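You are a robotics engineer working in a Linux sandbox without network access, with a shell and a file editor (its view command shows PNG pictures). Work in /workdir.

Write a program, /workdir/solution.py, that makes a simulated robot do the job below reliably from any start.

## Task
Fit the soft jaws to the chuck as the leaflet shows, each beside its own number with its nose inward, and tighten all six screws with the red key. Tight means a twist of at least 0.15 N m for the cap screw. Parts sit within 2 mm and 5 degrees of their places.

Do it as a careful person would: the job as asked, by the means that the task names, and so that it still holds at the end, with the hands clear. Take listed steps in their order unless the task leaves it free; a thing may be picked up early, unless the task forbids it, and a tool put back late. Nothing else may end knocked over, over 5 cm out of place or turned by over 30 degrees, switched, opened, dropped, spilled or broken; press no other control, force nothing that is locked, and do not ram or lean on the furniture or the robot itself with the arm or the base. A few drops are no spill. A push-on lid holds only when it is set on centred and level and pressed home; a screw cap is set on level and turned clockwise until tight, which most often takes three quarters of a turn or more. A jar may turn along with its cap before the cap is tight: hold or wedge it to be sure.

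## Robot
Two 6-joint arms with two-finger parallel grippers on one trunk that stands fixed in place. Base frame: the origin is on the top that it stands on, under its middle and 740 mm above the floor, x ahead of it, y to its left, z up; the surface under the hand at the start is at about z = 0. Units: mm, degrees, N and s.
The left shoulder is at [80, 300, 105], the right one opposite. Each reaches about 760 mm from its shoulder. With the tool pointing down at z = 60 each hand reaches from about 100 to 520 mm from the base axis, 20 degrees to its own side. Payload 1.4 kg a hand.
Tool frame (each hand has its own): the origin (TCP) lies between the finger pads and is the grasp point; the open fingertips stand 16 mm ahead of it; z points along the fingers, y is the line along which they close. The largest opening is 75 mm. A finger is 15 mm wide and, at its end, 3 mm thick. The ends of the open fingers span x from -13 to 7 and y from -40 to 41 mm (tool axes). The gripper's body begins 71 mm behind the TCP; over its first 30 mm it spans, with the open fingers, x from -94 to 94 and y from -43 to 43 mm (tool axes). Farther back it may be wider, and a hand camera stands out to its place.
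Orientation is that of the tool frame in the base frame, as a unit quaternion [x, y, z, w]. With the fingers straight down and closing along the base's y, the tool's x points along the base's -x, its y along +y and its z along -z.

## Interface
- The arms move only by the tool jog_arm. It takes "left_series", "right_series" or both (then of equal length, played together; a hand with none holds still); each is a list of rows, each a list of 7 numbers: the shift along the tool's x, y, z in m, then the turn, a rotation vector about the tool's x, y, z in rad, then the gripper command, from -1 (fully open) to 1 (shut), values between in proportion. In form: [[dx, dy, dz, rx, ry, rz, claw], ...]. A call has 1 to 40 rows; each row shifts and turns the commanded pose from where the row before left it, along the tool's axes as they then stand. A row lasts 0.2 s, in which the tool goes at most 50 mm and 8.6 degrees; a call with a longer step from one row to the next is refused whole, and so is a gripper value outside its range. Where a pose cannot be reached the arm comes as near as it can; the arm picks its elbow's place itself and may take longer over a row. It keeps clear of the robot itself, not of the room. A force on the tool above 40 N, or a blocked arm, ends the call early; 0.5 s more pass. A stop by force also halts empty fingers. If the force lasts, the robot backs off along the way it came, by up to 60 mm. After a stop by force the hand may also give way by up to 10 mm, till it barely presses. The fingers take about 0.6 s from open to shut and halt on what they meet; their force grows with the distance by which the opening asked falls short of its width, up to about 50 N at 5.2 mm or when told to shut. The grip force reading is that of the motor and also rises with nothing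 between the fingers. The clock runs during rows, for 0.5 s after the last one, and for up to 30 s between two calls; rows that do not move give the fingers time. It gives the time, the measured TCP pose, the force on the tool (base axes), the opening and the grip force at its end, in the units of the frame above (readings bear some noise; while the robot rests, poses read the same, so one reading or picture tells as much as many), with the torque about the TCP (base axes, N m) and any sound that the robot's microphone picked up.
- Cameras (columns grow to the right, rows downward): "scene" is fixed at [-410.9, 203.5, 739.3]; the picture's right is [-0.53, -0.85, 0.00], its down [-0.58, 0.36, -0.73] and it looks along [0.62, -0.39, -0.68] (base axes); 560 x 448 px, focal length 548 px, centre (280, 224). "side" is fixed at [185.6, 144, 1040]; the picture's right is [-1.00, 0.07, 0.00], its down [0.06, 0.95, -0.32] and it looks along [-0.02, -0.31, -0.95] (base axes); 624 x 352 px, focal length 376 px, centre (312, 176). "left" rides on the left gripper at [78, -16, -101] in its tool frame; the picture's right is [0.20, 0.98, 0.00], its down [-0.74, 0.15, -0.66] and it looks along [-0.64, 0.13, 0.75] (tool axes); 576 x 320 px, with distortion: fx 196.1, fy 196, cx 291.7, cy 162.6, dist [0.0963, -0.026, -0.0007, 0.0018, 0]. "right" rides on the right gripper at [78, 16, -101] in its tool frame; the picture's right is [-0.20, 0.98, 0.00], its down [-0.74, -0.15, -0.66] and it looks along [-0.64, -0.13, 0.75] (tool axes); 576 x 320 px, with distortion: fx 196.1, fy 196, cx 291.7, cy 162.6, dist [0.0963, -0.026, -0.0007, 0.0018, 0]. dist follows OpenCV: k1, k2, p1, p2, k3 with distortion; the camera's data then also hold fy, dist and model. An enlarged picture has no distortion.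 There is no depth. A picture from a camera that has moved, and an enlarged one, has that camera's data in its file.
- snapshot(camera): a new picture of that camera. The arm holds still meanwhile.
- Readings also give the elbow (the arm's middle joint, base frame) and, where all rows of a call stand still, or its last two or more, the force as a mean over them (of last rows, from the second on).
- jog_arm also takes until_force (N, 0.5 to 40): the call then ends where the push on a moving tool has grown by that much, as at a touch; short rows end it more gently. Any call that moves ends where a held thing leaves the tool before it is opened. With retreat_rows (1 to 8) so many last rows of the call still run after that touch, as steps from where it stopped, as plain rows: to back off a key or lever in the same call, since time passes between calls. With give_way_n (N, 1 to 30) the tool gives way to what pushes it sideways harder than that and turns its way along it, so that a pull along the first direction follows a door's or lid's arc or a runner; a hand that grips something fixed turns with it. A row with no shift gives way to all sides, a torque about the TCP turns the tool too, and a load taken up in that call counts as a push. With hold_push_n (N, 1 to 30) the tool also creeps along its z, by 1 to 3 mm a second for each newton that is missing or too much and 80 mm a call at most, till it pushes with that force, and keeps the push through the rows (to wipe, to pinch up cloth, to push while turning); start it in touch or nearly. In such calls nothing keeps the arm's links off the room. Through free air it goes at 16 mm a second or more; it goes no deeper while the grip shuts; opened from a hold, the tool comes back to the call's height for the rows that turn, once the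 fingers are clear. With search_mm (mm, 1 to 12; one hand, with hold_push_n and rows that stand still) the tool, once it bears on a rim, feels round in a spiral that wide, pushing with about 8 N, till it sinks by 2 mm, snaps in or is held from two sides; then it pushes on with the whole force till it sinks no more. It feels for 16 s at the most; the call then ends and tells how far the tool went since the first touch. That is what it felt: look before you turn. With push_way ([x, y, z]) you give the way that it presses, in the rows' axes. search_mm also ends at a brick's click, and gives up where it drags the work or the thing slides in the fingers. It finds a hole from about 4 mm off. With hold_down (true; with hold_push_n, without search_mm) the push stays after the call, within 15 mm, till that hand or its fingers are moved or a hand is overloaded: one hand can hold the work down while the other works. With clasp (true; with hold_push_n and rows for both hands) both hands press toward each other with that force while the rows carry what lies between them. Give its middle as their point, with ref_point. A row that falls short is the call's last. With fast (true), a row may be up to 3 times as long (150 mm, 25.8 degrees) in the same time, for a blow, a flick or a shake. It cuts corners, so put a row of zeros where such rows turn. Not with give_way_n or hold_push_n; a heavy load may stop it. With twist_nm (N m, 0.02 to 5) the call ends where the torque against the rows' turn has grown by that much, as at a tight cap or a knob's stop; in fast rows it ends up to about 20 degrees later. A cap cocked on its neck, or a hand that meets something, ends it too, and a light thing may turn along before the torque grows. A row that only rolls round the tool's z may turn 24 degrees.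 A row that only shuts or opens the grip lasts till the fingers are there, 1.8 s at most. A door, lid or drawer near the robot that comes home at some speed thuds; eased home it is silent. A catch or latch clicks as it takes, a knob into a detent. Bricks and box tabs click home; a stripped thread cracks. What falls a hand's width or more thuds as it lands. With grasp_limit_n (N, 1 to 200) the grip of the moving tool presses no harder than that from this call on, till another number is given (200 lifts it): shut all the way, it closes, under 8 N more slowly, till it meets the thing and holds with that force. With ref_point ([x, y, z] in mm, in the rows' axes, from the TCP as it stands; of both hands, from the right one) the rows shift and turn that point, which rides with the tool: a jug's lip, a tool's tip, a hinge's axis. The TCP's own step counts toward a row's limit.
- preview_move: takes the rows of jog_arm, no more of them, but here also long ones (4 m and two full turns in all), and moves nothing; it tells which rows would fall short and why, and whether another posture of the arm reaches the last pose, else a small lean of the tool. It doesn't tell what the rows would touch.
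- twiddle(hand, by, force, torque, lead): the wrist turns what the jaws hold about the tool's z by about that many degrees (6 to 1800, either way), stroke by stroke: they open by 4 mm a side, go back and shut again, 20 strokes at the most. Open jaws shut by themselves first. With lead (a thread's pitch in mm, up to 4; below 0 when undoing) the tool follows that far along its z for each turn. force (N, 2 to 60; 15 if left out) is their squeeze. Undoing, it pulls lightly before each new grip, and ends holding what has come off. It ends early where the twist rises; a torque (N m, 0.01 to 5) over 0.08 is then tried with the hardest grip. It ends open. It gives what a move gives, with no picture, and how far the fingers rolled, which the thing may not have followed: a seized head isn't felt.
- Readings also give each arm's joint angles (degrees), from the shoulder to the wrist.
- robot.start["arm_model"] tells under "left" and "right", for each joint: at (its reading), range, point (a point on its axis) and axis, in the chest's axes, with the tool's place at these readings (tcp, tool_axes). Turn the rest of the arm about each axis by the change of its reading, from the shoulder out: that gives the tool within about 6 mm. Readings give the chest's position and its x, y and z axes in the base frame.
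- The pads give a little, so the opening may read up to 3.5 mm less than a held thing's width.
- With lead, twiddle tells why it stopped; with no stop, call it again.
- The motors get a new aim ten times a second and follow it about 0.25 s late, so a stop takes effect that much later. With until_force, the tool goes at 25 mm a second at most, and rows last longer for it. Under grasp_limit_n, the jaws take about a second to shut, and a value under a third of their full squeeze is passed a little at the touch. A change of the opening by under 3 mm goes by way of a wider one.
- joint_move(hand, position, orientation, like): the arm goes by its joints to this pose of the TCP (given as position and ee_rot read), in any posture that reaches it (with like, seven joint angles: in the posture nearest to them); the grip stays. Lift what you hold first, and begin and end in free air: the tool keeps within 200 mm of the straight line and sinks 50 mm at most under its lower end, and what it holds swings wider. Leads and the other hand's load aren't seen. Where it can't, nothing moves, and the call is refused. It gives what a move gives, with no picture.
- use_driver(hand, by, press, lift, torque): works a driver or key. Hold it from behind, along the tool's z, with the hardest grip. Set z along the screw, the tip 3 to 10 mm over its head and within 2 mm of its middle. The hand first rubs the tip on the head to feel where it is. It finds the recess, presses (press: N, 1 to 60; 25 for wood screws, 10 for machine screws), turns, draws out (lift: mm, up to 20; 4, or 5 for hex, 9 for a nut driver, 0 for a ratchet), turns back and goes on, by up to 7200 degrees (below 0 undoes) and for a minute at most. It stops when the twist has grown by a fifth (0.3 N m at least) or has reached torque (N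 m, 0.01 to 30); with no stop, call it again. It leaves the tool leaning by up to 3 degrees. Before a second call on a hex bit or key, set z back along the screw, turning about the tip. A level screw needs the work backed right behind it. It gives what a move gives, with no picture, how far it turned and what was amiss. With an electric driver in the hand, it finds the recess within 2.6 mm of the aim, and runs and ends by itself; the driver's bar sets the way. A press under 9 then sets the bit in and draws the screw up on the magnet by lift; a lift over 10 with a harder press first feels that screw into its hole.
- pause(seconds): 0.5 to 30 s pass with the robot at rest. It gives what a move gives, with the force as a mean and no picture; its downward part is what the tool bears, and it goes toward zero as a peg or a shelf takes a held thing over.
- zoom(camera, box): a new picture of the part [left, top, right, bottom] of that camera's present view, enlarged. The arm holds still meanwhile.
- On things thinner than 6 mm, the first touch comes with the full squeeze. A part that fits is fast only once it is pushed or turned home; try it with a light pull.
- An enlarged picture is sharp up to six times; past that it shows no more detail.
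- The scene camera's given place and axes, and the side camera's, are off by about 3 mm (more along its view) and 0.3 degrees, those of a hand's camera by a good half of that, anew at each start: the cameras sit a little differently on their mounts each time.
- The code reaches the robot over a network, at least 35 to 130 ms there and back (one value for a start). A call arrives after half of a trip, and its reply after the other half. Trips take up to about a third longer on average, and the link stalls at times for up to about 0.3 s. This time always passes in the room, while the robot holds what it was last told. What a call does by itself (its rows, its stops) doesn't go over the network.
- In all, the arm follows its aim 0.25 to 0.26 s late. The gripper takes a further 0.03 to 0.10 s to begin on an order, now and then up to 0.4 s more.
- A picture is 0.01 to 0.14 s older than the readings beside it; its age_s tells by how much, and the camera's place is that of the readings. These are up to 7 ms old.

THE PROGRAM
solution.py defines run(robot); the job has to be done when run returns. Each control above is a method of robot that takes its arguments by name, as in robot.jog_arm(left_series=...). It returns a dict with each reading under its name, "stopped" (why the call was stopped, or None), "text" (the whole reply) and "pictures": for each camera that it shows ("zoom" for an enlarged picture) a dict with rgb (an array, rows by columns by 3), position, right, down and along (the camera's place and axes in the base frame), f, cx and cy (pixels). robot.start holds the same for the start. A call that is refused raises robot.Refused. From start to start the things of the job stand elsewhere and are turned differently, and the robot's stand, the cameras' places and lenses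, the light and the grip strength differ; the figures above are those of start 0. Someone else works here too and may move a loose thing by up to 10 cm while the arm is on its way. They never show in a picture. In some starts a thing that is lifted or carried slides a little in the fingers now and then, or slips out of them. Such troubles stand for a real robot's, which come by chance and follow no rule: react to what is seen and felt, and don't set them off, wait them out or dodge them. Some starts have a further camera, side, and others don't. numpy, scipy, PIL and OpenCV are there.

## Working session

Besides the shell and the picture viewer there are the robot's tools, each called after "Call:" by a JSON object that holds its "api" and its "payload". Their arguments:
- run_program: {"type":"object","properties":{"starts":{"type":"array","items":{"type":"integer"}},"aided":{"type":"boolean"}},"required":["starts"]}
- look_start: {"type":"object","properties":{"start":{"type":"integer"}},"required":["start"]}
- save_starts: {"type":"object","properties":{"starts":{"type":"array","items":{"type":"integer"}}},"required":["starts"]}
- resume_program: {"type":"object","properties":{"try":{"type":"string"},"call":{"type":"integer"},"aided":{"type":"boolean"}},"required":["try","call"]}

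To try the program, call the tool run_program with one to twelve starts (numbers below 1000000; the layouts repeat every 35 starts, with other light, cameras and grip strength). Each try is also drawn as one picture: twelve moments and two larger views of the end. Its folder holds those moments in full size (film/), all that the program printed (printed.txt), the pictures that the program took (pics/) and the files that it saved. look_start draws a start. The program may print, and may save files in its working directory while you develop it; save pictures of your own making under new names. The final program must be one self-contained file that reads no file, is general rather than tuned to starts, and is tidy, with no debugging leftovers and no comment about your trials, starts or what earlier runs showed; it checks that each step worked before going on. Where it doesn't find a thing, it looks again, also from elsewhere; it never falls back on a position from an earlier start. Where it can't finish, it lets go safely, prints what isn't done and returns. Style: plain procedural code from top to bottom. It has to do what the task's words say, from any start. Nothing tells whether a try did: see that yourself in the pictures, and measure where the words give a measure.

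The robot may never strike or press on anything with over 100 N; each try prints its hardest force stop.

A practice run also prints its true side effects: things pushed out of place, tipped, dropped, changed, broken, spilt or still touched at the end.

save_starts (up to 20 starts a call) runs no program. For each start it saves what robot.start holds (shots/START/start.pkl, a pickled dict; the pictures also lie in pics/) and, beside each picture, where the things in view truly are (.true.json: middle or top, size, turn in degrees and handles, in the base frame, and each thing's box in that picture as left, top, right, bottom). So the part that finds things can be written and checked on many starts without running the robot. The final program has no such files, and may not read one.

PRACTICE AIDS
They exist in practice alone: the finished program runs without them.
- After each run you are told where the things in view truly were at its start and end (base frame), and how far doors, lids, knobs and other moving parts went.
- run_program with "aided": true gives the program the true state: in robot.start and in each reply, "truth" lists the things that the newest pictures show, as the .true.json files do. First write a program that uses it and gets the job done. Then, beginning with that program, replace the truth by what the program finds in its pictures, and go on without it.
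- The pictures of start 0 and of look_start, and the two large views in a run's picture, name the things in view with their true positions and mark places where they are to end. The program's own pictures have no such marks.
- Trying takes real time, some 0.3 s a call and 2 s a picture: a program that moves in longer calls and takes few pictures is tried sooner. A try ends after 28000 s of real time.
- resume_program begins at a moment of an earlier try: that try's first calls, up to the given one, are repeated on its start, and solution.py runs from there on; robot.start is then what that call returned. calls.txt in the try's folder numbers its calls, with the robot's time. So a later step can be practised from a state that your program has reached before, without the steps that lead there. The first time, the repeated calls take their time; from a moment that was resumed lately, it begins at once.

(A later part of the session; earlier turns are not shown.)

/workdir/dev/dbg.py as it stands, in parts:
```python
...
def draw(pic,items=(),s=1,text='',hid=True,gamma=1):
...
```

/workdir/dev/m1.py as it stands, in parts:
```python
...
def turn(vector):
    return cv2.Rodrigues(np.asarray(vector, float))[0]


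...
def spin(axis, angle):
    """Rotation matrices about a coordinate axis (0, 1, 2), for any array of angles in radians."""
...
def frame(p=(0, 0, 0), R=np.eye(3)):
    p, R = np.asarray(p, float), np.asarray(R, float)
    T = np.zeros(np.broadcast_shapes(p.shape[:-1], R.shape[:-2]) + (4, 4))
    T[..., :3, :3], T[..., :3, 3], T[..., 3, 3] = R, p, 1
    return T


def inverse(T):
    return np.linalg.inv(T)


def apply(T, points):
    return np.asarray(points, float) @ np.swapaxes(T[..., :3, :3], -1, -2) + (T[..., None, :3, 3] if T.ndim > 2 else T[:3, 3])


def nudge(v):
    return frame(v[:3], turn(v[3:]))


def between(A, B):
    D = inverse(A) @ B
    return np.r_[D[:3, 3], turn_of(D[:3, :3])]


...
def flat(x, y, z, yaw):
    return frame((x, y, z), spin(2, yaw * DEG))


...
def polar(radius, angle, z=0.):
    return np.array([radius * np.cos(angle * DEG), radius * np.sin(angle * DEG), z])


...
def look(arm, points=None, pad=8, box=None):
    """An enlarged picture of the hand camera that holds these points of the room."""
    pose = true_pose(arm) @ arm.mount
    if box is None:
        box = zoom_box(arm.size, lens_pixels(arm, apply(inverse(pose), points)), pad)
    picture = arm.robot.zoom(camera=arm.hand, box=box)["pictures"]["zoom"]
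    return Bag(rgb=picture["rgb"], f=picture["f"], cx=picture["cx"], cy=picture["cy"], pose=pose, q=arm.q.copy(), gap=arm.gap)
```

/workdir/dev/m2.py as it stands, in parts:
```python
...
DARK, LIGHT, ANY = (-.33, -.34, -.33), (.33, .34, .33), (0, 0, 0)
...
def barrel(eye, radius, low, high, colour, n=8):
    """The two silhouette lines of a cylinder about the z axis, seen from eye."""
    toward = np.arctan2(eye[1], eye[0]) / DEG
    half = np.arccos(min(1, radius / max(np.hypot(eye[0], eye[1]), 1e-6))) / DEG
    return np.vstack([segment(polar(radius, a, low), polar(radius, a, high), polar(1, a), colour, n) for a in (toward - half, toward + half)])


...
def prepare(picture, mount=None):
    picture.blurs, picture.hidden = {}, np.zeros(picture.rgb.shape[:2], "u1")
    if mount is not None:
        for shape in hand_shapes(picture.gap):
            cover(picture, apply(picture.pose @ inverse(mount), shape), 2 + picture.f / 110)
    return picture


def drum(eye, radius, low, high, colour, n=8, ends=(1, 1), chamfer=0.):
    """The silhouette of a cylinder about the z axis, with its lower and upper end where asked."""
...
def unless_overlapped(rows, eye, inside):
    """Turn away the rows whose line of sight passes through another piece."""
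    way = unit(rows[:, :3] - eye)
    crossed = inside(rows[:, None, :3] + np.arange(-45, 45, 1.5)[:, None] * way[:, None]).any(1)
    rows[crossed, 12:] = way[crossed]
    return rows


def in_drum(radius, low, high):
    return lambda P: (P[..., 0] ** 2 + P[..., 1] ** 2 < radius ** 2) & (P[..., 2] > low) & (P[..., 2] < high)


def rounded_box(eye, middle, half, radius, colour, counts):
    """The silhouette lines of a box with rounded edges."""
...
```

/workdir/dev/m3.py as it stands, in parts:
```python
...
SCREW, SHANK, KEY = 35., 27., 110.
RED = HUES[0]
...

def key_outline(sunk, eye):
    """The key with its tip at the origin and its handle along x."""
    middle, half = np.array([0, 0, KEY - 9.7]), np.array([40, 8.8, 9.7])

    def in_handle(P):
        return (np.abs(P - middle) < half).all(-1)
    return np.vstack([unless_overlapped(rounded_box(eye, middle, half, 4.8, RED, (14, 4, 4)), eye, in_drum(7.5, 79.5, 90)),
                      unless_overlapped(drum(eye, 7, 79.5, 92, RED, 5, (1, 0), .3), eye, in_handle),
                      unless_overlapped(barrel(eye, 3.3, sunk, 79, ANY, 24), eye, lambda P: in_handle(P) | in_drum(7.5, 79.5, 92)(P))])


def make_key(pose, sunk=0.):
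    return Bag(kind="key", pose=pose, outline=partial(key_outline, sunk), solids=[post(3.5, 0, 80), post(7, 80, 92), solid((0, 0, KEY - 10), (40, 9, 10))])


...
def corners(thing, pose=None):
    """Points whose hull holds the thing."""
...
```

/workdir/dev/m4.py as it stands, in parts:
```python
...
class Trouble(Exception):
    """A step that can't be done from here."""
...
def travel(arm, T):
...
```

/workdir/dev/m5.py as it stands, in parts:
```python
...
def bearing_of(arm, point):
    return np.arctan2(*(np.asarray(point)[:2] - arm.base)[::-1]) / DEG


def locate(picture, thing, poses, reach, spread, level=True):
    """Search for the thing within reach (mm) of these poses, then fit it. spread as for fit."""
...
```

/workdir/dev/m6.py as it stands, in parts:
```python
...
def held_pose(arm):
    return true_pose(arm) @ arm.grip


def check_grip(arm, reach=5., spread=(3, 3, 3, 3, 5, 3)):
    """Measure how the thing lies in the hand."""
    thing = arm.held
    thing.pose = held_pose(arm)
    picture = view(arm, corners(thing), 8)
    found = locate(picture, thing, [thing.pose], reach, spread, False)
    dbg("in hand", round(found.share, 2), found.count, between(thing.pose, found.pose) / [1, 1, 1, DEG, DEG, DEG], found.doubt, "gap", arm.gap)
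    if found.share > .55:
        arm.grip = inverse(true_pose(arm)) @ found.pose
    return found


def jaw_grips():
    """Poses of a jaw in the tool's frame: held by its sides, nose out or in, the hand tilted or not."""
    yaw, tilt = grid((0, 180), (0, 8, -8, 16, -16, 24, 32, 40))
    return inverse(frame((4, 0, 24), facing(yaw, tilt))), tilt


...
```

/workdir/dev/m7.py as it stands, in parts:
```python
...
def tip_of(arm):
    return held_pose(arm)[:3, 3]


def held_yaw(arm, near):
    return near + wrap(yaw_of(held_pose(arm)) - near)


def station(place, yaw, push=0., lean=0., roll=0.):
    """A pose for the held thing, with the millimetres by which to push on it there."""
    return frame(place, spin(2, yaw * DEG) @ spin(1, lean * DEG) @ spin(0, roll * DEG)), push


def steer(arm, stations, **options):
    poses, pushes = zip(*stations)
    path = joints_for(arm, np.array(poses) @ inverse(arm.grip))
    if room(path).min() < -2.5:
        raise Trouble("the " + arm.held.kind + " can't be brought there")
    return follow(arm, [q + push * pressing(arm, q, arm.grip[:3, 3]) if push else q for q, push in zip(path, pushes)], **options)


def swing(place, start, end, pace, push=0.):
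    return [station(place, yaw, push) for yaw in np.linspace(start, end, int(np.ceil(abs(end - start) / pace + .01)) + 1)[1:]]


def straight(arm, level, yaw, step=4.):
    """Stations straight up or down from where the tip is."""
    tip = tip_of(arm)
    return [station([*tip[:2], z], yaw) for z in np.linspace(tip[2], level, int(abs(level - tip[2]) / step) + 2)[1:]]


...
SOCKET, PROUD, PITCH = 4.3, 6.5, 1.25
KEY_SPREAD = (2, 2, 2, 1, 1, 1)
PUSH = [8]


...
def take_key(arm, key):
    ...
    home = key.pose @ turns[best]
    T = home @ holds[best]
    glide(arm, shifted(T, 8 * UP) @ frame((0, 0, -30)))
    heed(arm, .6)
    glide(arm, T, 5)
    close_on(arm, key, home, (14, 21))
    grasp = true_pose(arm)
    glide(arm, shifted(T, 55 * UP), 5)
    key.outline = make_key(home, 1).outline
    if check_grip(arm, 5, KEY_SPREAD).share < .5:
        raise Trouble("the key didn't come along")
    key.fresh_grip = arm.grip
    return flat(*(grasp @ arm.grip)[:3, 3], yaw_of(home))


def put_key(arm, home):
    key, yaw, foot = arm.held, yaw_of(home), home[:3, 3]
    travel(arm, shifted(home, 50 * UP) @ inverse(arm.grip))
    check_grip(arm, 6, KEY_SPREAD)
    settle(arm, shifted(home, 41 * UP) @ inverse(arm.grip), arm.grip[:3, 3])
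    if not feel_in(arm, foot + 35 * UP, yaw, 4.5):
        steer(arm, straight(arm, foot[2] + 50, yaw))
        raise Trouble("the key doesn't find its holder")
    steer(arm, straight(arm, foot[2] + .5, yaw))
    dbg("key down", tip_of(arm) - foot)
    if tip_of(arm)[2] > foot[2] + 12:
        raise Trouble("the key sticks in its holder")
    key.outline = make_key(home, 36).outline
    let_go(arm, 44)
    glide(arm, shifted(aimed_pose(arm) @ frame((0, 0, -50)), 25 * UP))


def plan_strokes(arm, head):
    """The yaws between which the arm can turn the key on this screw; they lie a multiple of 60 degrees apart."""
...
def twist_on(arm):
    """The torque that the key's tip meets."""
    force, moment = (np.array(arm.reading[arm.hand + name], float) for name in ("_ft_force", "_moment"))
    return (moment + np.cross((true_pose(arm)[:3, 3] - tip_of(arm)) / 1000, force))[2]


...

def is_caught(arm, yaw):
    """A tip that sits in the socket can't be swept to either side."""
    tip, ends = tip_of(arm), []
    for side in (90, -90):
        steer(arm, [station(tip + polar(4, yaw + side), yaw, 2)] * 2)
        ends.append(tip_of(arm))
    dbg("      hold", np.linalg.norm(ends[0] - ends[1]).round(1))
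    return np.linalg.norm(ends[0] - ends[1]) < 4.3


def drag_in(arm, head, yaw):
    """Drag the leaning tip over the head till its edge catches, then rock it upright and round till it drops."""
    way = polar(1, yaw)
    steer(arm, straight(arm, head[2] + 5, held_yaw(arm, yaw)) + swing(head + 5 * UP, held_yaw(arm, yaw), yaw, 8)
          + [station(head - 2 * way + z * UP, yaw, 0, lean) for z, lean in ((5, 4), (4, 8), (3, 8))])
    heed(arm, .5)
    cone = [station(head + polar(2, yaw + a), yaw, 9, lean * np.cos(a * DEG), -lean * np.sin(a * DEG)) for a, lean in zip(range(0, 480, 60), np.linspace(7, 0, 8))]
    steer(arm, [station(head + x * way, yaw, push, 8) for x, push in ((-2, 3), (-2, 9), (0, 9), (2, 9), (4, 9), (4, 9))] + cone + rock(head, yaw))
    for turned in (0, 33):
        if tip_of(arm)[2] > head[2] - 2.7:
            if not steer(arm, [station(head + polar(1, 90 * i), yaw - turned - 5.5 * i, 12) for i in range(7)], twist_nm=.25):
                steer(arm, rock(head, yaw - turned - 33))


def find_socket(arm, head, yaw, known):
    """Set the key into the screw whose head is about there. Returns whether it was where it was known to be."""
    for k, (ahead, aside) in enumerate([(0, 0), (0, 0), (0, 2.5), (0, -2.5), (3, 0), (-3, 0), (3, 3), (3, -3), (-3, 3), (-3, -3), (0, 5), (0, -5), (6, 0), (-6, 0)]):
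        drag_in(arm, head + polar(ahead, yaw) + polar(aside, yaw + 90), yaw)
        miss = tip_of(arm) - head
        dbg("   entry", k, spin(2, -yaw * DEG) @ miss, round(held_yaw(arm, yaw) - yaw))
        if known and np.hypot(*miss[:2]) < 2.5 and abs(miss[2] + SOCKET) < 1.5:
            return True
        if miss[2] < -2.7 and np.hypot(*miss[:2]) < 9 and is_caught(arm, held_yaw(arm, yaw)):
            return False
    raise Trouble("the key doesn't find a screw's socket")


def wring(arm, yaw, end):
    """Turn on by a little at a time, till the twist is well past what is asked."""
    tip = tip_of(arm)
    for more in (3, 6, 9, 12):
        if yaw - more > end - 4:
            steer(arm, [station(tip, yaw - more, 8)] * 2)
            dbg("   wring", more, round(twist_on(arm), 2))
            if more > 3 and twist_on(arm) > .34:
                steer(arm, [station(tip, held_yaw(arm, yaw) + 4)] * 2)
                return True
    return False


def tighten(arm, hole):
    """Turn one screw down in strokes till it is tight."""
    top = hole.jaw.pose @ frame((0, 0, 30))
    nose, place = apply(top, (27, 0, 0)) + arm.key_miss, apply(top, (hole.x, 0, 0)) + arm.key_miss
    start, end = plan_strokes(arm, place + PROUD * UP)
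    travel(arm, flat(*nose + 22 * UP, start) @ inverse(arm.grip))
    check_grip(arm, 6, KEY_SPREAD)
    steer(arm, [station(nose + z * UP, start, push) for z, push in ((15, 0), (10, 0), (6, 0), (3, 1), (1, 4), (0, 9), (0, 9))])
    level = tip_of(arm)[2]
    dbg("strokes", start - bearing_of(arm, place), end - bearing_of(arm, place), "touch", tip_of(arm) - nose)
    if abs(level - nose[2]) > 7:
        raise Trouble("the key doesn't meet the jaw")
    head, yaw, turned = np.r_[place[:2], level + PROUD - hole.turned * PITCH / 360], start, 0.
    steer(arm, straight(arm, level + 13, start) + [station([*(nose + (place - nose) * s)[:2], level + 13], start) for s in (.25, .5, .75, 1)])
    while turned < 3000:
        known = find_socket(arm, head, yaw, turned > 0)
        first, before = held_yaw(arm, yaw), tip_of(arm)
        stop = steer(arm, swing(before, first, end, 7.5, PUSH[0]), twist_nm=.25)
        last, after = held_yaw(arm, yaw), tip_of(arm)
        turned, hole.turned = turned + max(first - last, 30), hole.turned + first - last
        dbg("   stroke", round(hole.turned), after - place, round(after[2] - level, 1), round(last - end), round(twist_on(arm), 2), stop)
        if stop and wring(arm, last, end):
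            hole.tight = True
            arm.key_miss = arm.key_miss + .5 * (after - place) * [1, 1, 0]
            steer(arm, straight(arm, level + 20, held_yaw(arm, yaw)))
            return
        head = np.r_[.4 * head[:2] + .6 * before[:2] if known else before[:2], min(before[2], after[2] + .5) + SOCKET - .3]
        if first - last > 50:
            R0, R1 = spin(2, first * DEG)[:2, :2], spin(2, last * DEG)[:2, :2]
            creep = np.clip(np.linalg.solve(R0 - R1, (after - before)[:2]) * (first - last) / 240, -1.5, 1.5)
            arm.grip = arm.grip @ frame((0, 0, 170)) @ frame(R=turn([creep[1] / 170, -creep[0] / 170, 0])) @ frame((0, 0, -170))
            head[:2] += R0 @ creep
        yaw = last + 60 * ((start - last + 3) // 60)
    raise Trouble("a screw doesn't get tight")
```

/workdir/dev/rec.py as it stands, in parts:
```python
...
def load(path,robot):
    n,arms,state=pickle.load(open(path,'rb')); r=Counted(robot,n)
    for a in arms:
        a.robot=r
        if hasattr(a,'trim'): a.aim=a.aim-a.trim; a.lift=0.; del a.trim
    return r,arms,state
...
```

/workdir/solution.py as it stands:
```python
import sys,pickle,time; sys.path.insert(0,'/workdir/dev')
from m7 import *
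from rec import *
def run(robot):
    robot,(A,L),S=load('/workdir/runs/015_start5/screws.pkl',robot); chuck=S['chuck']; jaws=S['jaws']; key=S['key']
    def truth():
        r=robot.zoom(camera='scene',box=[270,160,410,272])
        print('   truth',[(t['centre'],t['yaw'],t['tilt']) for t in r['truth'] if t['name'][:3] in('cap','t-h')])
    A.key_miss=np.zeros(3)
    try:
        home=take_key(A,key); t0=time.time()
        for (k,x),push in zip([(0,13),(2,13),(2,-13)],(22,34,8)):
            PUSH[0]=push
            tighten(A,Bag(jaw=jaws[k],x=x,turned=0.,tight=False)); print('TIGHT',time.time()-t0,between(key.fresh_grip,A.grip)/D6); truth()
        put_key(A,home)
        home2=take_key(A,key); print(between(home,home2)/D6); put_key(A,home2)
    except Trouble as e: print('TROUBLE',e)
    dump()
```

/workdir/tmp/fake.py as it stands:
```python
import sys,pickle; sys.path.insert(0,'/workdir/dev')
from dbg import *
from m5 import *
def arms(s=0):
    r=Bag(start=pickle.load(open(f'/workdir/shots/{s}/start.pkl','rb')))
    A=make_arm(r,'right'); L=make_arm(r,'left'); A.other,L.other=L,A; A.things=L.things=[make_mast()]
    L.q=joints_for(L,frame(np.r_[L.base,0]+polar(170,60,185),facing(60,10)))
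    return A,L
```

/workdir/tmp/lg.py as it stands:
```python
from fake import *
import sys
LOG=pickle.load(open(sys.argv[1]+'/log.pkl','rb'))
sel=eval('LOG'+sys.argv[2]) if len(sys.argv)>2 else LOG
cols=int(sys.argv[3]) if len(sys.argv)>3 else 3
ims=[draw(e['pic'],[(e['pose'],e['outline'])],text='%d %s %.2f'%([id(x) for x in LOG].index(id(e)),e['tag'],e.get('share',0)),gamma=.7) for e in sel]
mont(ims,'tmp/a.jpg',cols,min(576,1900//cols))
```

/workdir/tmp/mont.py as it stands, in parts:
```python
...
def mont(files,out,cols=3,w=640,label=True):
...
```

Call:
{"api": "resume_program", "payload": {"try": "015_start5", "call": 246, "aided": true}}

```text
start 5: the program ran to its end; ended at 905 s after 173 calls; force stops 0; side effects: ch key is still touched; picture: runs/027_start5/film.png
truly, at the start (base frame, mm): soft jaw middle [226.0, 51.0, 15.0], turned 136.0 degrees; soft jaw middle [139.0, -73.0, 15.0], turned -160.0 degrees; soft jaw middle [263.0, -135.0, 15.0], turned -31.0 degrees; cap screw middle [432.0, -352.0, 18.0], turned -99.0 degrees; cap screw middle [457.0, -466.0, 18.0], turned -104.0 degrees; cap screw middle [485.0, -540.0, 18.0], turned 5.0 degrees; cap screw middle [506.0, -336.0, 18.0], turned -76.0 degrees; cap screw middle [555.0, -392.0, 24.0], turned 45.0 degrees; cap screw middle [600.0, -395.0, 18.0], turned -12.0 degrees; g clamp middle [269.0, 382.0, 13.0], turned -60.0 degrees; chuck leaflet middle [557.0, -5.0, 133.0], turned -32.0 degrees
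truly, at the end (base frame, mm): soft jaw middle [418.0, -218.0, 77.0], turned 45.0 degrees; soft jaw middle [139.0, -73.0, 15.0], turned -160.0 degrees; soft jaw middle [398.0, -296.0, 77.0], turned -75.0 degrees; cap screw middle [415.0, -221.0, 76.0], turned -35.0 degrees; cap screw middle [457.0, -466.0, 18.0], turned -104.0 degrees; cap screw middle [637.0, -192.0, 5.0], turned 40.0 degrees; cap screw middle [403.0, -317.0, 81.0], turned 66.0 degrees; cap screw middle [396.0, -292.0, 80.0], turned -5.0 degrees; cap screw middle [600.0, -395.0, 18.0], turned -12.0 degrees; t-handle hex key middle [379.0, -312.0, 137.0], turned 63.0 degrees; g clamp middle [269.0, 382.0, 13.0], turned -60.0 degrees; chuck leaflet middle [557.0, -5.0, 133.0], turned -32.0 degrees; duct tape middle [-49.0, 714.0, 24.0], turned -45.0 degrees
448 [ 1.45  0.8  -2.02] 1.2 0 0.03 None
   entry 0 [ 0.68  0.02 -3.57] 0
   stroke 567 [ 1.97  0.43 -1.96] 1.3 0 0.06 None
   entry 0 [ 0.69  0.43 -3.77] 0
   stroke 687 [ 1.77  0.37 -2.05] 1.2 0 0.05 None
   entry 0 [ 0.94 -0.13 -3.86] 0
   stroke 807 [ 1.8   0.26 -2.37] 0.9 0 0.04 None
   entry 0 [ 0.8  -0.25 -3.68] 0
   stroke 927 [ 1.87  0.24 -2.17] 1.1 0 0.06 None
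   entry 0 [ 0.89  0.26 -3.92] 0
   stroke 1047 [ 1.99  0.24 -2.39] 0.8 0 0.04 None
   entry 0 [ 1.17  0.   -3.64] 0
   stroke 1167 [ 2.02  0.25 -2.39] 0.8 0 0.04 None
   entry 0 [ 0.62  0.16 -3.95] 0
   stroke 1287 [ 1.85  0.03 -2.47] 0.8 0 0.02 None
   entry 0 [ 1.03  0.14 -4.13] 0
   stroke 1408 [ 1.99  0.02 -2.51] 0.7 0 0.06 None
   entry 0 [ 0.98 -0.08 -3.95] 0
   stroke 1460 [ 3.49  0.96 -0.74] 2.5 68 -0.05 stopped in row 10 (right hand): the torque grew by the amount asked; the commanded pose is now the measured one
   wring 3 0.09
   wring 6 0.4
TIGHT 285.41017174720764 [-1.57 -1.72  0.15 -0.13  1.34 -0.02]
   truth [([415.0, -221.0, 76.0], -35.0, 0), ([457.0, -466.0, 18.0], -104.0, 0), ([637.0, -192.0, 5.0], 40.0, 83), ([403.0, -317.0, 81.0], 66.0, 0), ([396.0, -292.0, 81.0], 58.0, 0), ([600.0, -395.0, 18.0], -12.0, 0), ([413.0, -221.0, 155.0], 22.0, 2)]
in hand 0.83 48 [-0.3   0.31 -4.05 -0.04  0.1  -0.  ] [1.56 0.27 0.21 0.22 0.94 1.  ] gap 16.9
strokes 60.0 -60.0 touch [-2.46 -1.5  -3.46]
   entry 0 [ 0.87  0.57 -4.38] 0
      hold 1.7
   stroke 120 [-0.32  0.47 -3.34] 0.1 0 0.04 None
   entry 0 [-0.53 -1.82 -1.91] -67
   entry 1 [-0.92 -1.97 -1.4 ] -66
   entry 2 [-0.73 -1.22 -1.4 ] -66
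   entry 3 [ 0.02 -4.52  2.84] -66
   entry 4 [-0.66 -2.22 -1.71] -66
   entry 5 [-3.46 -1.96  3.13] -66
   entry 6 [ 1.02 -1.79 -1.01] -66
   entry 7 [ 2.72 -3.68  3.32] -66
   entry 8 [-6.62  4.99 -2.85] 0
      hold 3.8
   stroke 239 [-8.3  -2.37 -2.98] 0.5 0 0.06 None
   entry 0 [-2.12  1.23 -3.11] 0
   stroke 359 [-9.15 -3.48 -2.89] 0.6 0 0.07 None
   entry 0 [-10.12   4.02 -12.28] 0
   entry 1 [-10.59   3.62 -12.46] -1
   entry 2 [-10.36   6.48 -12.03] 0
   entry 3 [-1.52 -2.89 -1.65] -66
   entry 4 [ 1.45  1.13 -1.36] -66
   entry 5 [-12.35   3.26 -10.78] 0
   entry 6 [ -6.52   8.1  -10.78] -1
   entry 7 [ 2.14 -1.96 -1.13] -66
   entry 8 [-12.04   7.64 -11.87] -1
   entry 9 [-12.6    1.64 -12.27] -1
   entry 10 [ -9.79   8.62 -10.78] 0
   entry 11 [-0.01 -4.87 -1.23] -66
   entry 12 [ 4.96 -0.73 -0.56] -66
   entry 13 [-15.08   3.49 -11.68] 0
TROUBLE the key doesn't find a screw's socket
```

```bash
cd /workdir; head -20 runs/027_start5/printed.txt | cut -c1-200; cd tmp; python lg.py ../runs/027_start5 2>&1 | tail -3; cd ..; python tmp/lg.py runs/027_start5
```

```text
key hover 0.0 60.0 0.925531914893617 87 [ 0.87 -0.67 -0.34 -0.07 -0.84 -0.33] [1.11 0.17 0.2  0.12 0.29 0.2 ]
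grasp key 17.1 59.8
in hand 0.79 44 [-0.62  0.28 -1.57 -0.13 -0.09  0.  ] [0.95 0.2  0.18 0.22 0.97 1.  ] gap 17.1
in hand 0.81 47 [ 1.97 -0.12  0.11  0.41  0.15 -0.02] [1.19 0.21 0.23 0.21 0.96 1.  ] gap 17.1
strokes 60.0 -60.0 touch [-1.67 -2.41 -3.23]
   entry 0 [-0.09  0.03 -3.94] -33
      hold 1.9
   stroke 87 [ 0.59  1.65 -1.51] 1.7 1 0.05 None
   entry 0 [-0.31  0.6  -3.85] 0
   stroke 207 [ 1.08  1.8  -1.56] 1.7 0 0.04 None
   entry 0 [ 0.1   0.33 -4.13] 0
   stroke 327 [ 1.14  1.53 -2.03] 1.2 0 0.06 None
   entry 0 [ 0.98  0.24 -3.53] 0
   stroke 448 [ 1.45  0.8  -2.02] 1.2 0 0.03 None
   entry 0 [ 0.68  0.02 -3.57] 0
   stroke 567 [ 1.97  0.43 -1.96] 1.3 0 0.06 None
   entry 0 [ 0.69  0.43 -3.77] 0
   stroke 687 [ 1.77  0.37 -2.05] 1.2 0 0.05 None
   entry 0 [ 0.94 -0.13 -3.86] 0
   stroke 807 [ 1.8   0.26 -2.37] 0.9 0 0.04 None
```

View /workdir/tmp/a.jpg

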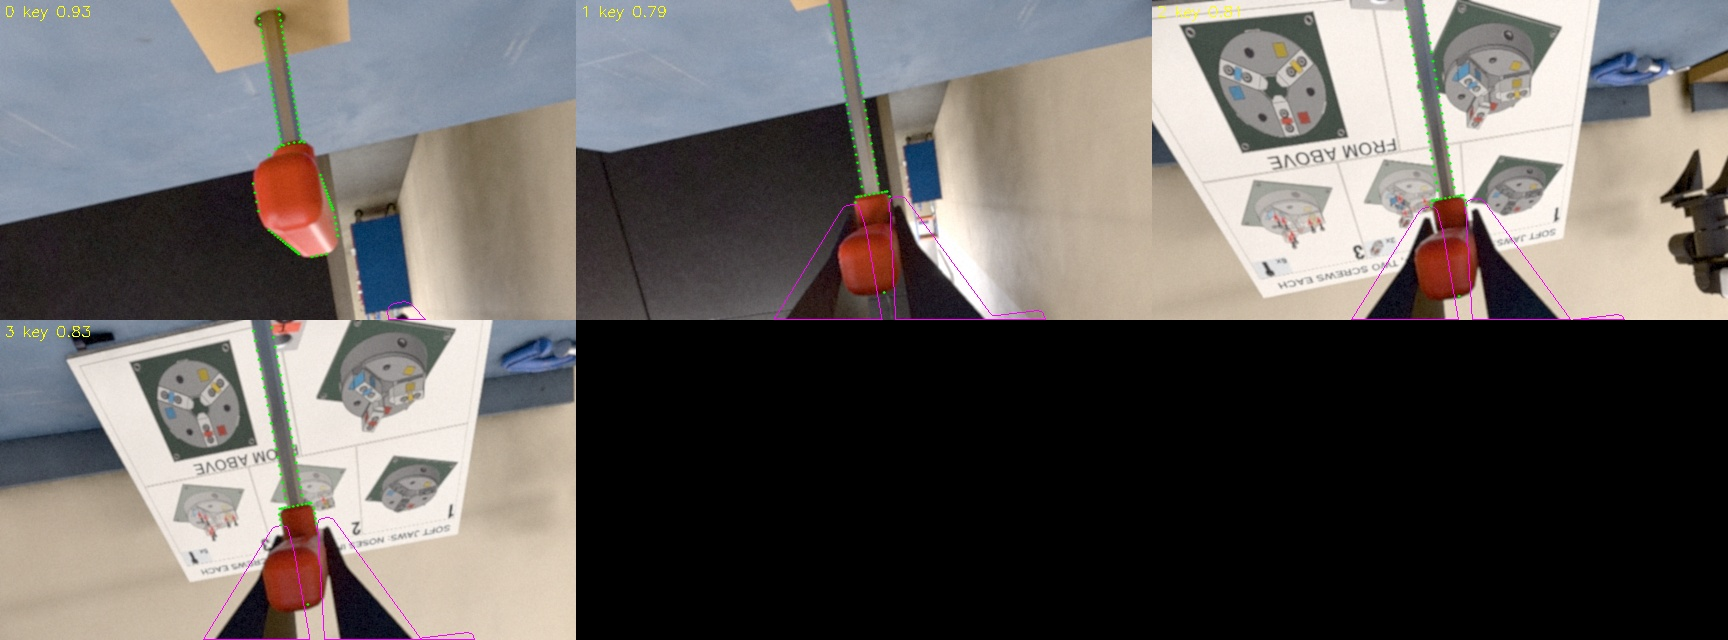

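```bash
cd /workdir; cat > tmp/kh.py <<'EOF'
from fake import *
from m7 import *
ims=[]
for run,idx in (('027_start5',(1,2,3)),('026_start5',(0,))):
    LOG=pickle.load(open(f'/workdir/runs/{run}/log.pkl','rb'))
    for i in idx:
        e=LOG[i]; p=e['pic']; p.hidden[:]=0; key=make_key(e['prior'],1); T=e['prior']@frame((0,0,95)); 
        for sp in ((2,2,2,1,1,1),(5,5,5,3,3,1)):
            f=locate(p,key,[e['prior']],6,sp,False)
            print(run,i,round(f.share,2),f.count,between(e['prior'],f.pose)/D6,f.doubt)
        ims.append(draw(p,[(f.pose,key.outline)],s=2)[200:640,300:900])
mont(ims,'/workdir/tmp/a.jpg',2,800)
EOF
cd tmp; python kh.py
```

```text
027_start5 1 0.67 63 [-0.67  0.46 -1.5   0.37  0.81  0.07] [0.62 0.16 0.16 0.16 0.57 0.43]
027_start5 1 0.69 65 [-0.84  0.46 -1.46  0.39  1.48  0.34] [0.66 0.17 0.16 0.16 0.6  0.46]
027_start5 2 0.67 64 [ 2.51 -0.09  0.05  0.65  0.76  0.24] [0.72 0.17 0.2  0.15 0.61 0.45]
027_start5 2 0.66 63 [ 2.04 -0.1   0.84  0.82  2.78  1.04] [0.97 0.2  0.21 0.17 0.68 0.45]
027_start5 3 0.69 64 [ 0.03  0.37 -2.76  0.17  0.49  0.54] [0.79 0.18 0.23 0.15 0.62 0.42]
027_start5 3 0.73 66 [-2.7   0.57 -3.52  0.33  3.44  0.75] [0.83 0.19 0.22 0.16 0.67 0.47]
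026_start5 0 0.67 62 [ 0.64  0.32 -2.89  0.64  0.6   0.58] [0.75 0.21 0.17 0.17 0.63 0.41]
026_start5 0 0.69 61 [-0.64  0.56 -3.02  1.06  2.97  0.56] [0.86 0.22 0.2  0.17 0.61 0.41]
```

View /workdir/tmp/a.jpg

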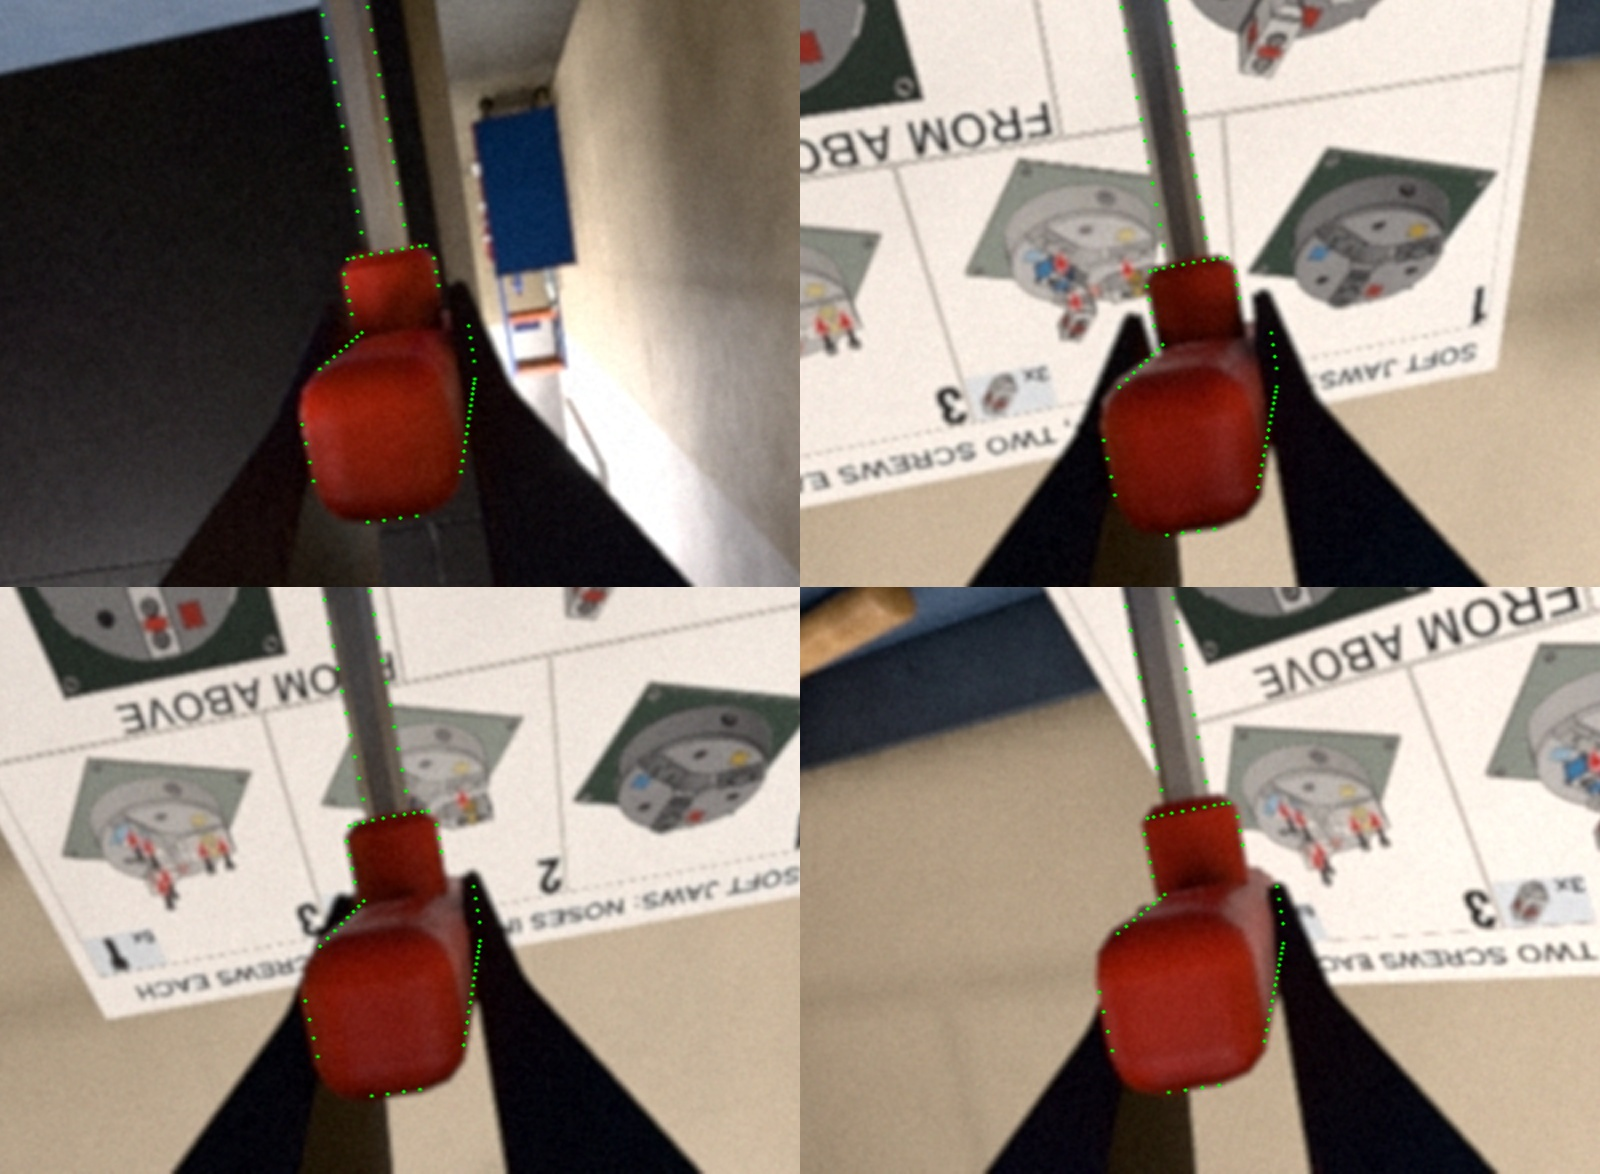

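```bash
cd /workdir; cat > tmp/kh.py <<'EOF'
from fake import *
from m7 import *
def outl(top,L,eye):
    middle, half = np.array([0, 0, top - 9.7]), np.array([L, 8.8, 9.7])
    def in_handle(P): return (np.abs(P - middle) < half).all(-1)
    h=unless_overlapped(rounded_box(eye, middle, half, 4.8, RED, (14, 6, 6)), eye, in_drum(7.5, 79.5, 90)); h=h[h[:,0]<-18]
    return np.vstack([h, unless_overlapped(drum(eye, 7, 79.5, 89, RED, 5, (1, 0), .3), eye, in_handle),
                      unless_overlapped(barrel(eye, 3.3, 1, 79, ANY, 24), eye, lambda P: in_handle(P) | in_drum(7.5, 79.5, 92)(P))])
for top,L in ((110,40),(110,39),(109.5,40),(110,41)):
  print(top,L)
  for run,idx in (('027_start5',(1,2,3)),('026_start5',(0,))):
    LOG=pickle.load(open(f'/workdir/runs/{run}/log.pkl','rb'))
    for i in idx:
        e=LOG[i]; p=e['pic']; p.hidden[:]=0; key=Bag(outline=partial(outl,top,L))
        f=locate(p,key,[e['prior']],6,(5,5,5,3,3,1),False)
        print(run,i,round(f.share,2),f.count,between(e['prior'],f.pose)/D6,f.doubt)
EOF
cd tmp; python kh.py
```

```text
110 40
027_start5 1 0.86 70 [-0.94  0.48 -1.57  0.38  1.02  0.08] [0.59 0.15 0.16 0.16 0.66 0.41]
027_start5 2 0.76 62 [ 3.3  -0.26  0.29  0.5   0.55  0.54] [0.74 0.18 0.21 0.19 0.78 0.47]
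027_start5 3 0.85 66 [-3.47  0.76 -3.91  0.28  2.06  0.63] [0.63 0.18 0.19 0.19 0.76 0.46]
026_start5 0 0.82 62 [-0.61  0.54 -3.    0.99  2.76  0.74] [0.81 0.22 0.21 0.2  0.66 0.4 ]
110 39
027_start5 1 0.86 70 [-1.86  0.61 -1.55  0.42  1.04  0.24] [0.59 0.15 0.16 0.16 0.67 0.41]
027_start5 2 0.73 60 [ 2.65 -0.17  0.38  0.51  0.4   0.71] [0.75 0.18 0.21 0.19 0.81 0.49]
027_start5 3 0.83 64 [-4.39  0.89 -3.87  0.33  2.09  0.82] [0.66 0.19 0.19 0.2  0.79 0.48]
026_start5 0 0.82 62 [-1.28  0.65 -2.94  1.02  2.75  0.93] [0.8  0.22 0.2  0.2  0.67 0.41]
109.5 40
027_start5 1 0.85 67 [-2.18  0.65 -1.5   0.45  1.49 -0.04] [0.59 0.16 0.16 0.17 0.68 0.41]
027_start5 2 0.74 60 [ 2.32 -0.14  0.48  0.56  1.08  0.55] [0.74 0.18 0.21 0.19 0.78 0.47]
027_start5 3 0.82 62 [-4.66  0.88 -3.78  0.33  2.68  0.68] [0.65 0.19 0.2  0.2  0.77 0.46]
026_start5 0 0.81 61 [-1.71  0.69 -2.86  1.08  3.39  0.72] [0.79 0.22 0.21 0.2  0.68 0.4 ]
110 41
027_start5 1 0.87 71 [ 0.07  0.33 -1.57  0.33  1.01 -0.02] [0.6  0.15 0.16 0.16 0.66 0.42]
027_start5 2 0.74 61 [ 3.97 -0.37  0.18  0.48  0.68  0.38] [0.74 0.18 0.21 0.18 0.75 0.45]
027_start5 3 0.87 67 [-2.5   0.58 -3.95  0.2   2.01  0.55] [0.63 0.18 0.19 0.19 0.74 0.44]
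026_start5 0 0.84 63 [-2.38  0.68 -3.84  1.1   4.26  0.57] [0.76 0.21 0.21 0.19 0.65 0.39]
```

```bash
cd /workdir; python - <<'EOF'
s=open('dev/m3.py').read()
a=s.index('def key_outline'); b=s.index('def make_key')
s=s[:a]+'''def key_outline(sunk, eye):
    """The key with its tip at the origin and its handle along x. Drawn out, it shows only the near end of its handle."""
    middle, half = np.array([0, 0, KEY - 9.7]), np.array([40, 8.8, 9.7])

    def in_handle(P):
        return (np.abs(P - middle) < half).all(-1)
    handle = unless_overlapped(rounded_box(eye, middle, half, 4.8, RED, (14, 6, 6)), eye, in_drum(7.5, 79.5, 90))
    return np.vstack([handle if sunk else handle[handle[:, 0] < -18],
                      unless_overlapped(drum(eye, 7, 79.5, 90, RED, 5, (1, 0), .3), eye, in_handle),
                      unless_overlapped(barrel(eye, 3.3, sunk, 79, ANY, 24), eye, lambda P: in_handle(P) | in_drum(7.5, 79.5, 92)(P))])


'''+s[b:]
open('dev/m3.py','w').write(s)
s=open('dev/m6.py').read()
a=s.index('def check_grip'); b=s.index('def jaw_grips')
s=s[:a]+'''def check_grip(arm, reach, spread, vague=np.zeros(6)):
    """Measure how the thing lies in the hand. Changes within vague (mm, degrees) are beyond what a picture tells."""
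    thing = arm.held
    thing.pose = held_pose(arm)
    picture = prepare(look(arm, corners(thing), 8), None if thing.kind == "key" else arm.mount)
    found = locate(picture, thing, [thing.pose], reach, spread, False)
    dbg("in hand", round(found.share, 2), found.count, between(thing.pose, found.pose) / D6, found.doubt, "gap", arm.gap)
    if found.share > .55:
        change, vague = between(thing.pose, found.pose), np.array(vague) * [1, 1, 1, DEG, DEG, DEG]
        arm.grip = arm.grip @ nudge(change - np.clip(change, -vague, vague))
    return found.share > .55


'''+s[b:]
open('dev/m6.py','w').write(s)
s=open('dev/m7.py').read()
s=s.replace('''KEY_SPREAD = (2, 2, 2, 1, 1, 1)
PUSH = [8]
''','''

def check_key(arm):
    return check_grip(arm, 8, (5, 5, 5, 3, 3, 1), (3, 0, 0, 0, 1.5, 1))
''')
s=s.replace("make_key(home, 1).outline","make_key(home).outline")
s=s.replace("if check_grip(arm, 5, KEY_SPREAD).share < .5:","if not check_key(arm):").replace("check_grip(arm, 6, KEY_SPREAD)","check_key(arm)")
a=s.index('def is_caught'); b=s.index('def drag_in')
s=s[:a]+'''def is_caught(arm, yaw):
    """A tip that sits in the socket can't be swept to either side."""
    tip, ends = tip_of(arm), []
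    for side in (90, -90):
        steer(arm, [station(tip + polar(4.5, yaw + side), yaw)] * 2)
        ends.append(tip_of(arm))
    dbg("      hold", (ends[0] - ends[1]).round(1), np.linalg.norm(ends[0] - ends[1]).round(1))
    return np.linalg.norm(ends[0] - ends[1]) < 4.3


'''+s[b:]
a=s.index('def find_socket'); b=s.index('def wring')
s=s[:a]+'''def find_socket(arm, head, yaw, known):
    """Set the key into the screw whose head is about there; known tells that the key has just been in it."""
    spots = [(0, 0), (0, 0), (1, 2), (1, -2), (2, 0)] if known else [(0, 0), (0, 2.5), (0, -2.5), (3.5, 0), (-3.5, 0), (3, 3.5), (3, -3.5)]
    for ahead, aside in spots:
        drag_in(arm, head + polar(ahead, yaw) + polar(aside, yaw + 90), yaw)
        miss = tip_of(arm) - head
        off, deep = np.hypot(*miss[:2]), abs(miss[2] + SOCKET) < (1.8 if known else 2.2)
        dbg("   entry", ahead, aside, spin(2, -yaw * DEG) @ miss, round(held_yaw(arm, yaw) - yaw))
        if deep and (known and off < 3 or off < (5 if known else 8) and is_caught(arm, held_yaw(arm, yaw))):
            return
    steer(arm, straight(arm, head[2] + 15, held_yaw(arm, yaw)))
    raise Trouble("the key doesn't find a screw's socket")


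'''+s[b:]
a=s.index('def tighten')
s=s[:a]+'''def tighten(arm, hole):
    """Turn one screw down in strokes till it is tight."""
    top = hole.jaw.pose @ frame((0, 0, 30))
    nose, place = apply(top, (27, 0, 0)) + arm.key_miss, apply(top, (hole.x, 0, 0)) + arm.key_miss
    start, end = plan_strokes(arm, place + PROUD * UP)
    travel(arm, flat(*nose + 22 * UP, start) @ inverse(arm.grip))
    check_key(arm)
    steer(arm, [station(nose + z * UP, start, push) for z, push in ((15, 0), (10, 0), (6, 0), (3, 1), (1, 4), (0, 9), (0, 9))])
    level = tip_of(arm)[2]
    dbg("strokes", start - bearing_of(arm, place), end - bearing_of(arm, place), "touch", tip_of(arm) - nose)
    steer(arm, straight(arm, level + 13, start) + [station([*(nose + (place - nose) * s)[:2], level + 13], start) for s in (.25, .5, .75, 1)])
    if abs(level - nose[2]) > 8:
        raise Trouble("the key doesn't meet the jaw")
    head, yaw = np.r_[place[:2], level + PROUD - min(hole.turned * PITCH / 360, 5)], start
    for stroke in range(int(2400 / (start - end))):
        find_socket(arm, head, yaw, stroke > 0)
        first, before = held_yaw(arm, yaw), tip_of(arm)
        head += (before + SOCKET * UP - head) * ([.6, .6, .5] if stroke else [1, 1, .7])
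        stop = steer(arm, swing(before, first, end, 7.5, 12), twist_nm=.25)
        last, after = held_yaw(arm, yaw), tip_of(arm)
        hole.turned += yaw - last if first - last > 20 else 0
        dbg("   stroke", round(hole.turned), after - place, round(after[2] - level, 1), round(last - end), round(twist_on(arm), 2), stop)
        if stop and wring(arm, last, end):
            hole.tight, arm.key_miss = True, arm.key_miss + .5 * (head - place) * [1, 1, 0]
            steer(arm, straight(arm, level + 20, held_yaw(arm, yaw)))
            return
        if not stop and first - last > 50:
            R0, R1 = spin(2, first * DEG)[:2, :2], spin(2, last * DEG)[:2, :2]
            creep = np.clip(np.linalg.solve(R0 - R1, (after - before)[:2]) * (first - last) / 240, -1.5, 1.5)
            arm.grip = arm.grip @ frame((0, 0, 170)) @ frame(R=turn([creep[1] / 170, -creep[0] / 170, 0])) @ frame((0, 0, -170))
            head += np.r_[R0 @ creep, -.2]
        yaw = last + 60 * ((start - last + 3) // 60)
    steer(arm, straight(arm, level + 20, held_yaw(arm, yaw)))
    raise Trouble("a screw doesn't get tight")
'''
open('dev/m7.py','w').write(s)
s=open('solution.py').read()
s=s.replace("        for (k,x),push in zip([(0,13),(2,13),(2,-13)],(22,34,8)):\n            PUSH[0]=push\n","        for (k,x) in [(2,13),(2,-13),(0,13)]:\n")
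open('solution.py','w').write(s)
EOF
```

```text
(no output)
```

Call:
{"api": "resume_program", "payload": {"try": "015_start5", "call": 246, "aided": true}}

```text
start 5: the program ran to its end; ended at 789 s after 125 calls; force stops 0; side effects: ch key is still touched; picture: runs/028_start5/film.png
truly, at the start (base frame, mm): soft jaw middle [226.0, 51.0, 15.0], turned 136.0 degrees; soft jaw middle [139.0, -73.0, 15.0], turned -160.0 degrees; soft jaw middle [263.0, -135.0, 15.0], turned -31.0 degrees; cap screw middle [432.0, -352.0, 18.0], turned -99.0 degrees; cap screw middle [457.0, -466.0, 18.0], turned -104.0 degrees; cap screw middle [485.0, -540.0, 18.0], turned 5.0 degrees; cap screw middle [506.0, -336.0, 18.0], turned -76.0 degrees; cap screw middle [555.0, -392.0, 24.0], turned 45.0 degrees; cap screw middle [600.0, -395.0, 18.0], turned -12.0 degrees; g clamp middle [269.0, 382.0, 13.0], turned -60.0 degrees; chuck leaflet middle [557.0, -5.0, 133.0], turned -32.0 degrees
truly, at the end (base frame, mm): soft jaw middle [418.0, -218.0, 77.0], turned 45.0 degrees; soft jaw middle [139.0, -73.0, 15.0], turned -160.0 degrees; soft jaw middle [397.0, -296.0, 77.0], turned -75.0 degrees; cap screw middle [415.0, -221.0, 81.0], turned -18.0 degrees; cap screw middle [457.0, -466.0, 18.0], turned -104.0 degrees; cap screw middle [637.0, -192.0, 5.0], turned 40.0 degrees; cap screw middle [403.0, -317.0, 78.0], turned 114.0 degrees; cap screw middle [396.0, -292.0, 76.0], turned 44.0 degrees; cap screw middle [600.0, -395.0, 18.0], turned -12.0 degrees; t-handle hex key middle [401.0, -316.0, 161.0], turned -8.0 degrees; g clamp middle [269.0, 382.0, 13.0], turned -60.0 degrees; chuck leaflet middle [557.0, -5.0, 133.0], turned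 -32.0 degrees; duct tape middle [-49.0, 714.0, 24.0], turned -45.0 degrees
 0.39  0.13 -4.4 ] 0
   stroke 360 [ 1.34  0.46 -1.27] 1.9 0 0.04 None
   entry 0 0 [ 0.78 -0.13 -4.04] 0
   stroke 480 [ 1.48 -0.66 -1.62] 1.6 0 -0.02 None
   entry 0 0 [ 0.71 -0.01 -4.49] 0
   stroke 600 [ 1.67 -0.64 -1.6 ] 1.6 0 0.03 None
   entry 0 0 [ 0.96  0.24 -4.1 ] 0
   stroke 720 [ 1.8  -0.83 -1.45] 1.8 0 0.05 None
   entry 0 0 [ 1.17 -0.17 -4.21] 0
   stroke 840 [ 1.62 -1.   -1.77] 1.4 0 0.06 None
   entry 0 0 [ 0.75  0.   -3.71] 0
   stroke 960 [ 1.64 -0.76 -1.72] 1.5 0 0.03 None
   entry 0 0 [ 1.04  0.28 -3.95] 0
   stroke 1080 [ 1.61 -0.67 -1.64] 1.6 0 0.05 None
   entry 0 0 [ 1.02 -0.08 -4.16] 1
   stroke 1200 [ 1.73 -0.74 -2.08] 1.1 0 0.02 None
   entry 0 0 [ 0.74  0.1  -3.98] 0
   stroke 1320 [ 1.54 -0.78 -2.23] 1.0 0 0.04 None
   entry 0 0 [ 0.9   0.06 -4.2 ] 0
   stroke 1440 [ 1.87 -0.87 -2.01] 1.2 0 0.02 None
   entry 0 0 [ 1.24  0.19 -4.16] 0
   stroke 1462 [ 2.75  1.39 -1.56] 1.6 98 -0.02 stopped in row 4 (right hand): the torque grew by the amount asked; the commanded pose is now the measured one
   wring 3 0.33
   wring 6 0.37
TIGHT 211.9784595966339 [-2.51 -1.07  0.27 -0.1   0.85 -0.  ]
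   truth [([415.0, -221.0, 81.0], -18.0, 0), ([457.0, -466.0, 18.0], -104.0, 0), ([637.0, -192.0, 5.0], 40.0, 83), ([403.0, -317.0, 81.0], 66.0, 0), ([396.0, -292.0, 76.0], 44.0, 0), ([600.0, -395.0, 18.0], -12.0, 0), ([396.0, -291.0, 159.0], 40.0, 1)]
in hand 0.86 65 [-0.41  0.42 -2.83  0.16  1.9   0.74] [0.85 0.2  0.22 0.2  0.81 0.43] gap 17.1
strokes 60.0 -60.0 touch [-2.82 -2.42 -2.13]
   entry 0 0 [ 0.97 -0.17 -4.22] 0
      hold [-0.5  2.   0.5] 2.1
   stroke 120 [ 0.95 -1.61 -0.25] 1.9 0 0.04 None
   entry 0 0 [-0.09  0.57 -4.34] 0
   stroke 240 [ 1.36 -1.64 -0.03] 2.1 0 0.03 None
   entry 0 0 [ 0.47  0.32 -4.1 ] 0
   stroke 360 [ 0.86 -1.44 -0.09] 2.0 0 0.03 None
   entry 0 0 [ 0.78  0.13 -4.02] 0
   stroke 480 [ 1.01 -1.32 -0.18] 1.9 0 0.04 None
   entry 0 0 [ 0.91 -0.09 -4.19] 0
   stroke 600 [ 0.9  -1.52  0.08] 2.2 0 0.03 None
   entry 0 0 [ 0.86 -0.09 -4.17] 0
   stroke 720 [ 1.1  -1.37 -0.4 ] 1.7 0 0.04 None
   entry 0 0 [ 0.92 -0.   -3.94] 0
   stroke 840 [ 0.97 -1.53 -0.22] 1.9 0 0.02 None
   entry 0 0 [-1.47 -1.01  1.57] -66
   entry 0 0 [ 1.15  0.19 -3.88] 0
   stroke 960 [ 0.89 -1.56 -0.31] 1.8 0 0.01 None
   entry 0 0 [-1.36 -0.19  1.55] -66
   entry 0 0 [-0.95  0.28  1.86] -66
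   entry 1 2 [0.24 2.7  1.95] -66
   entry 1 -2 [ 0.31 -3.14  0.95] -66
   entry 2 0 [ 0.83 -2.81 -1.75] -66
TROUBLE the key doesn't find a screw's socket
```

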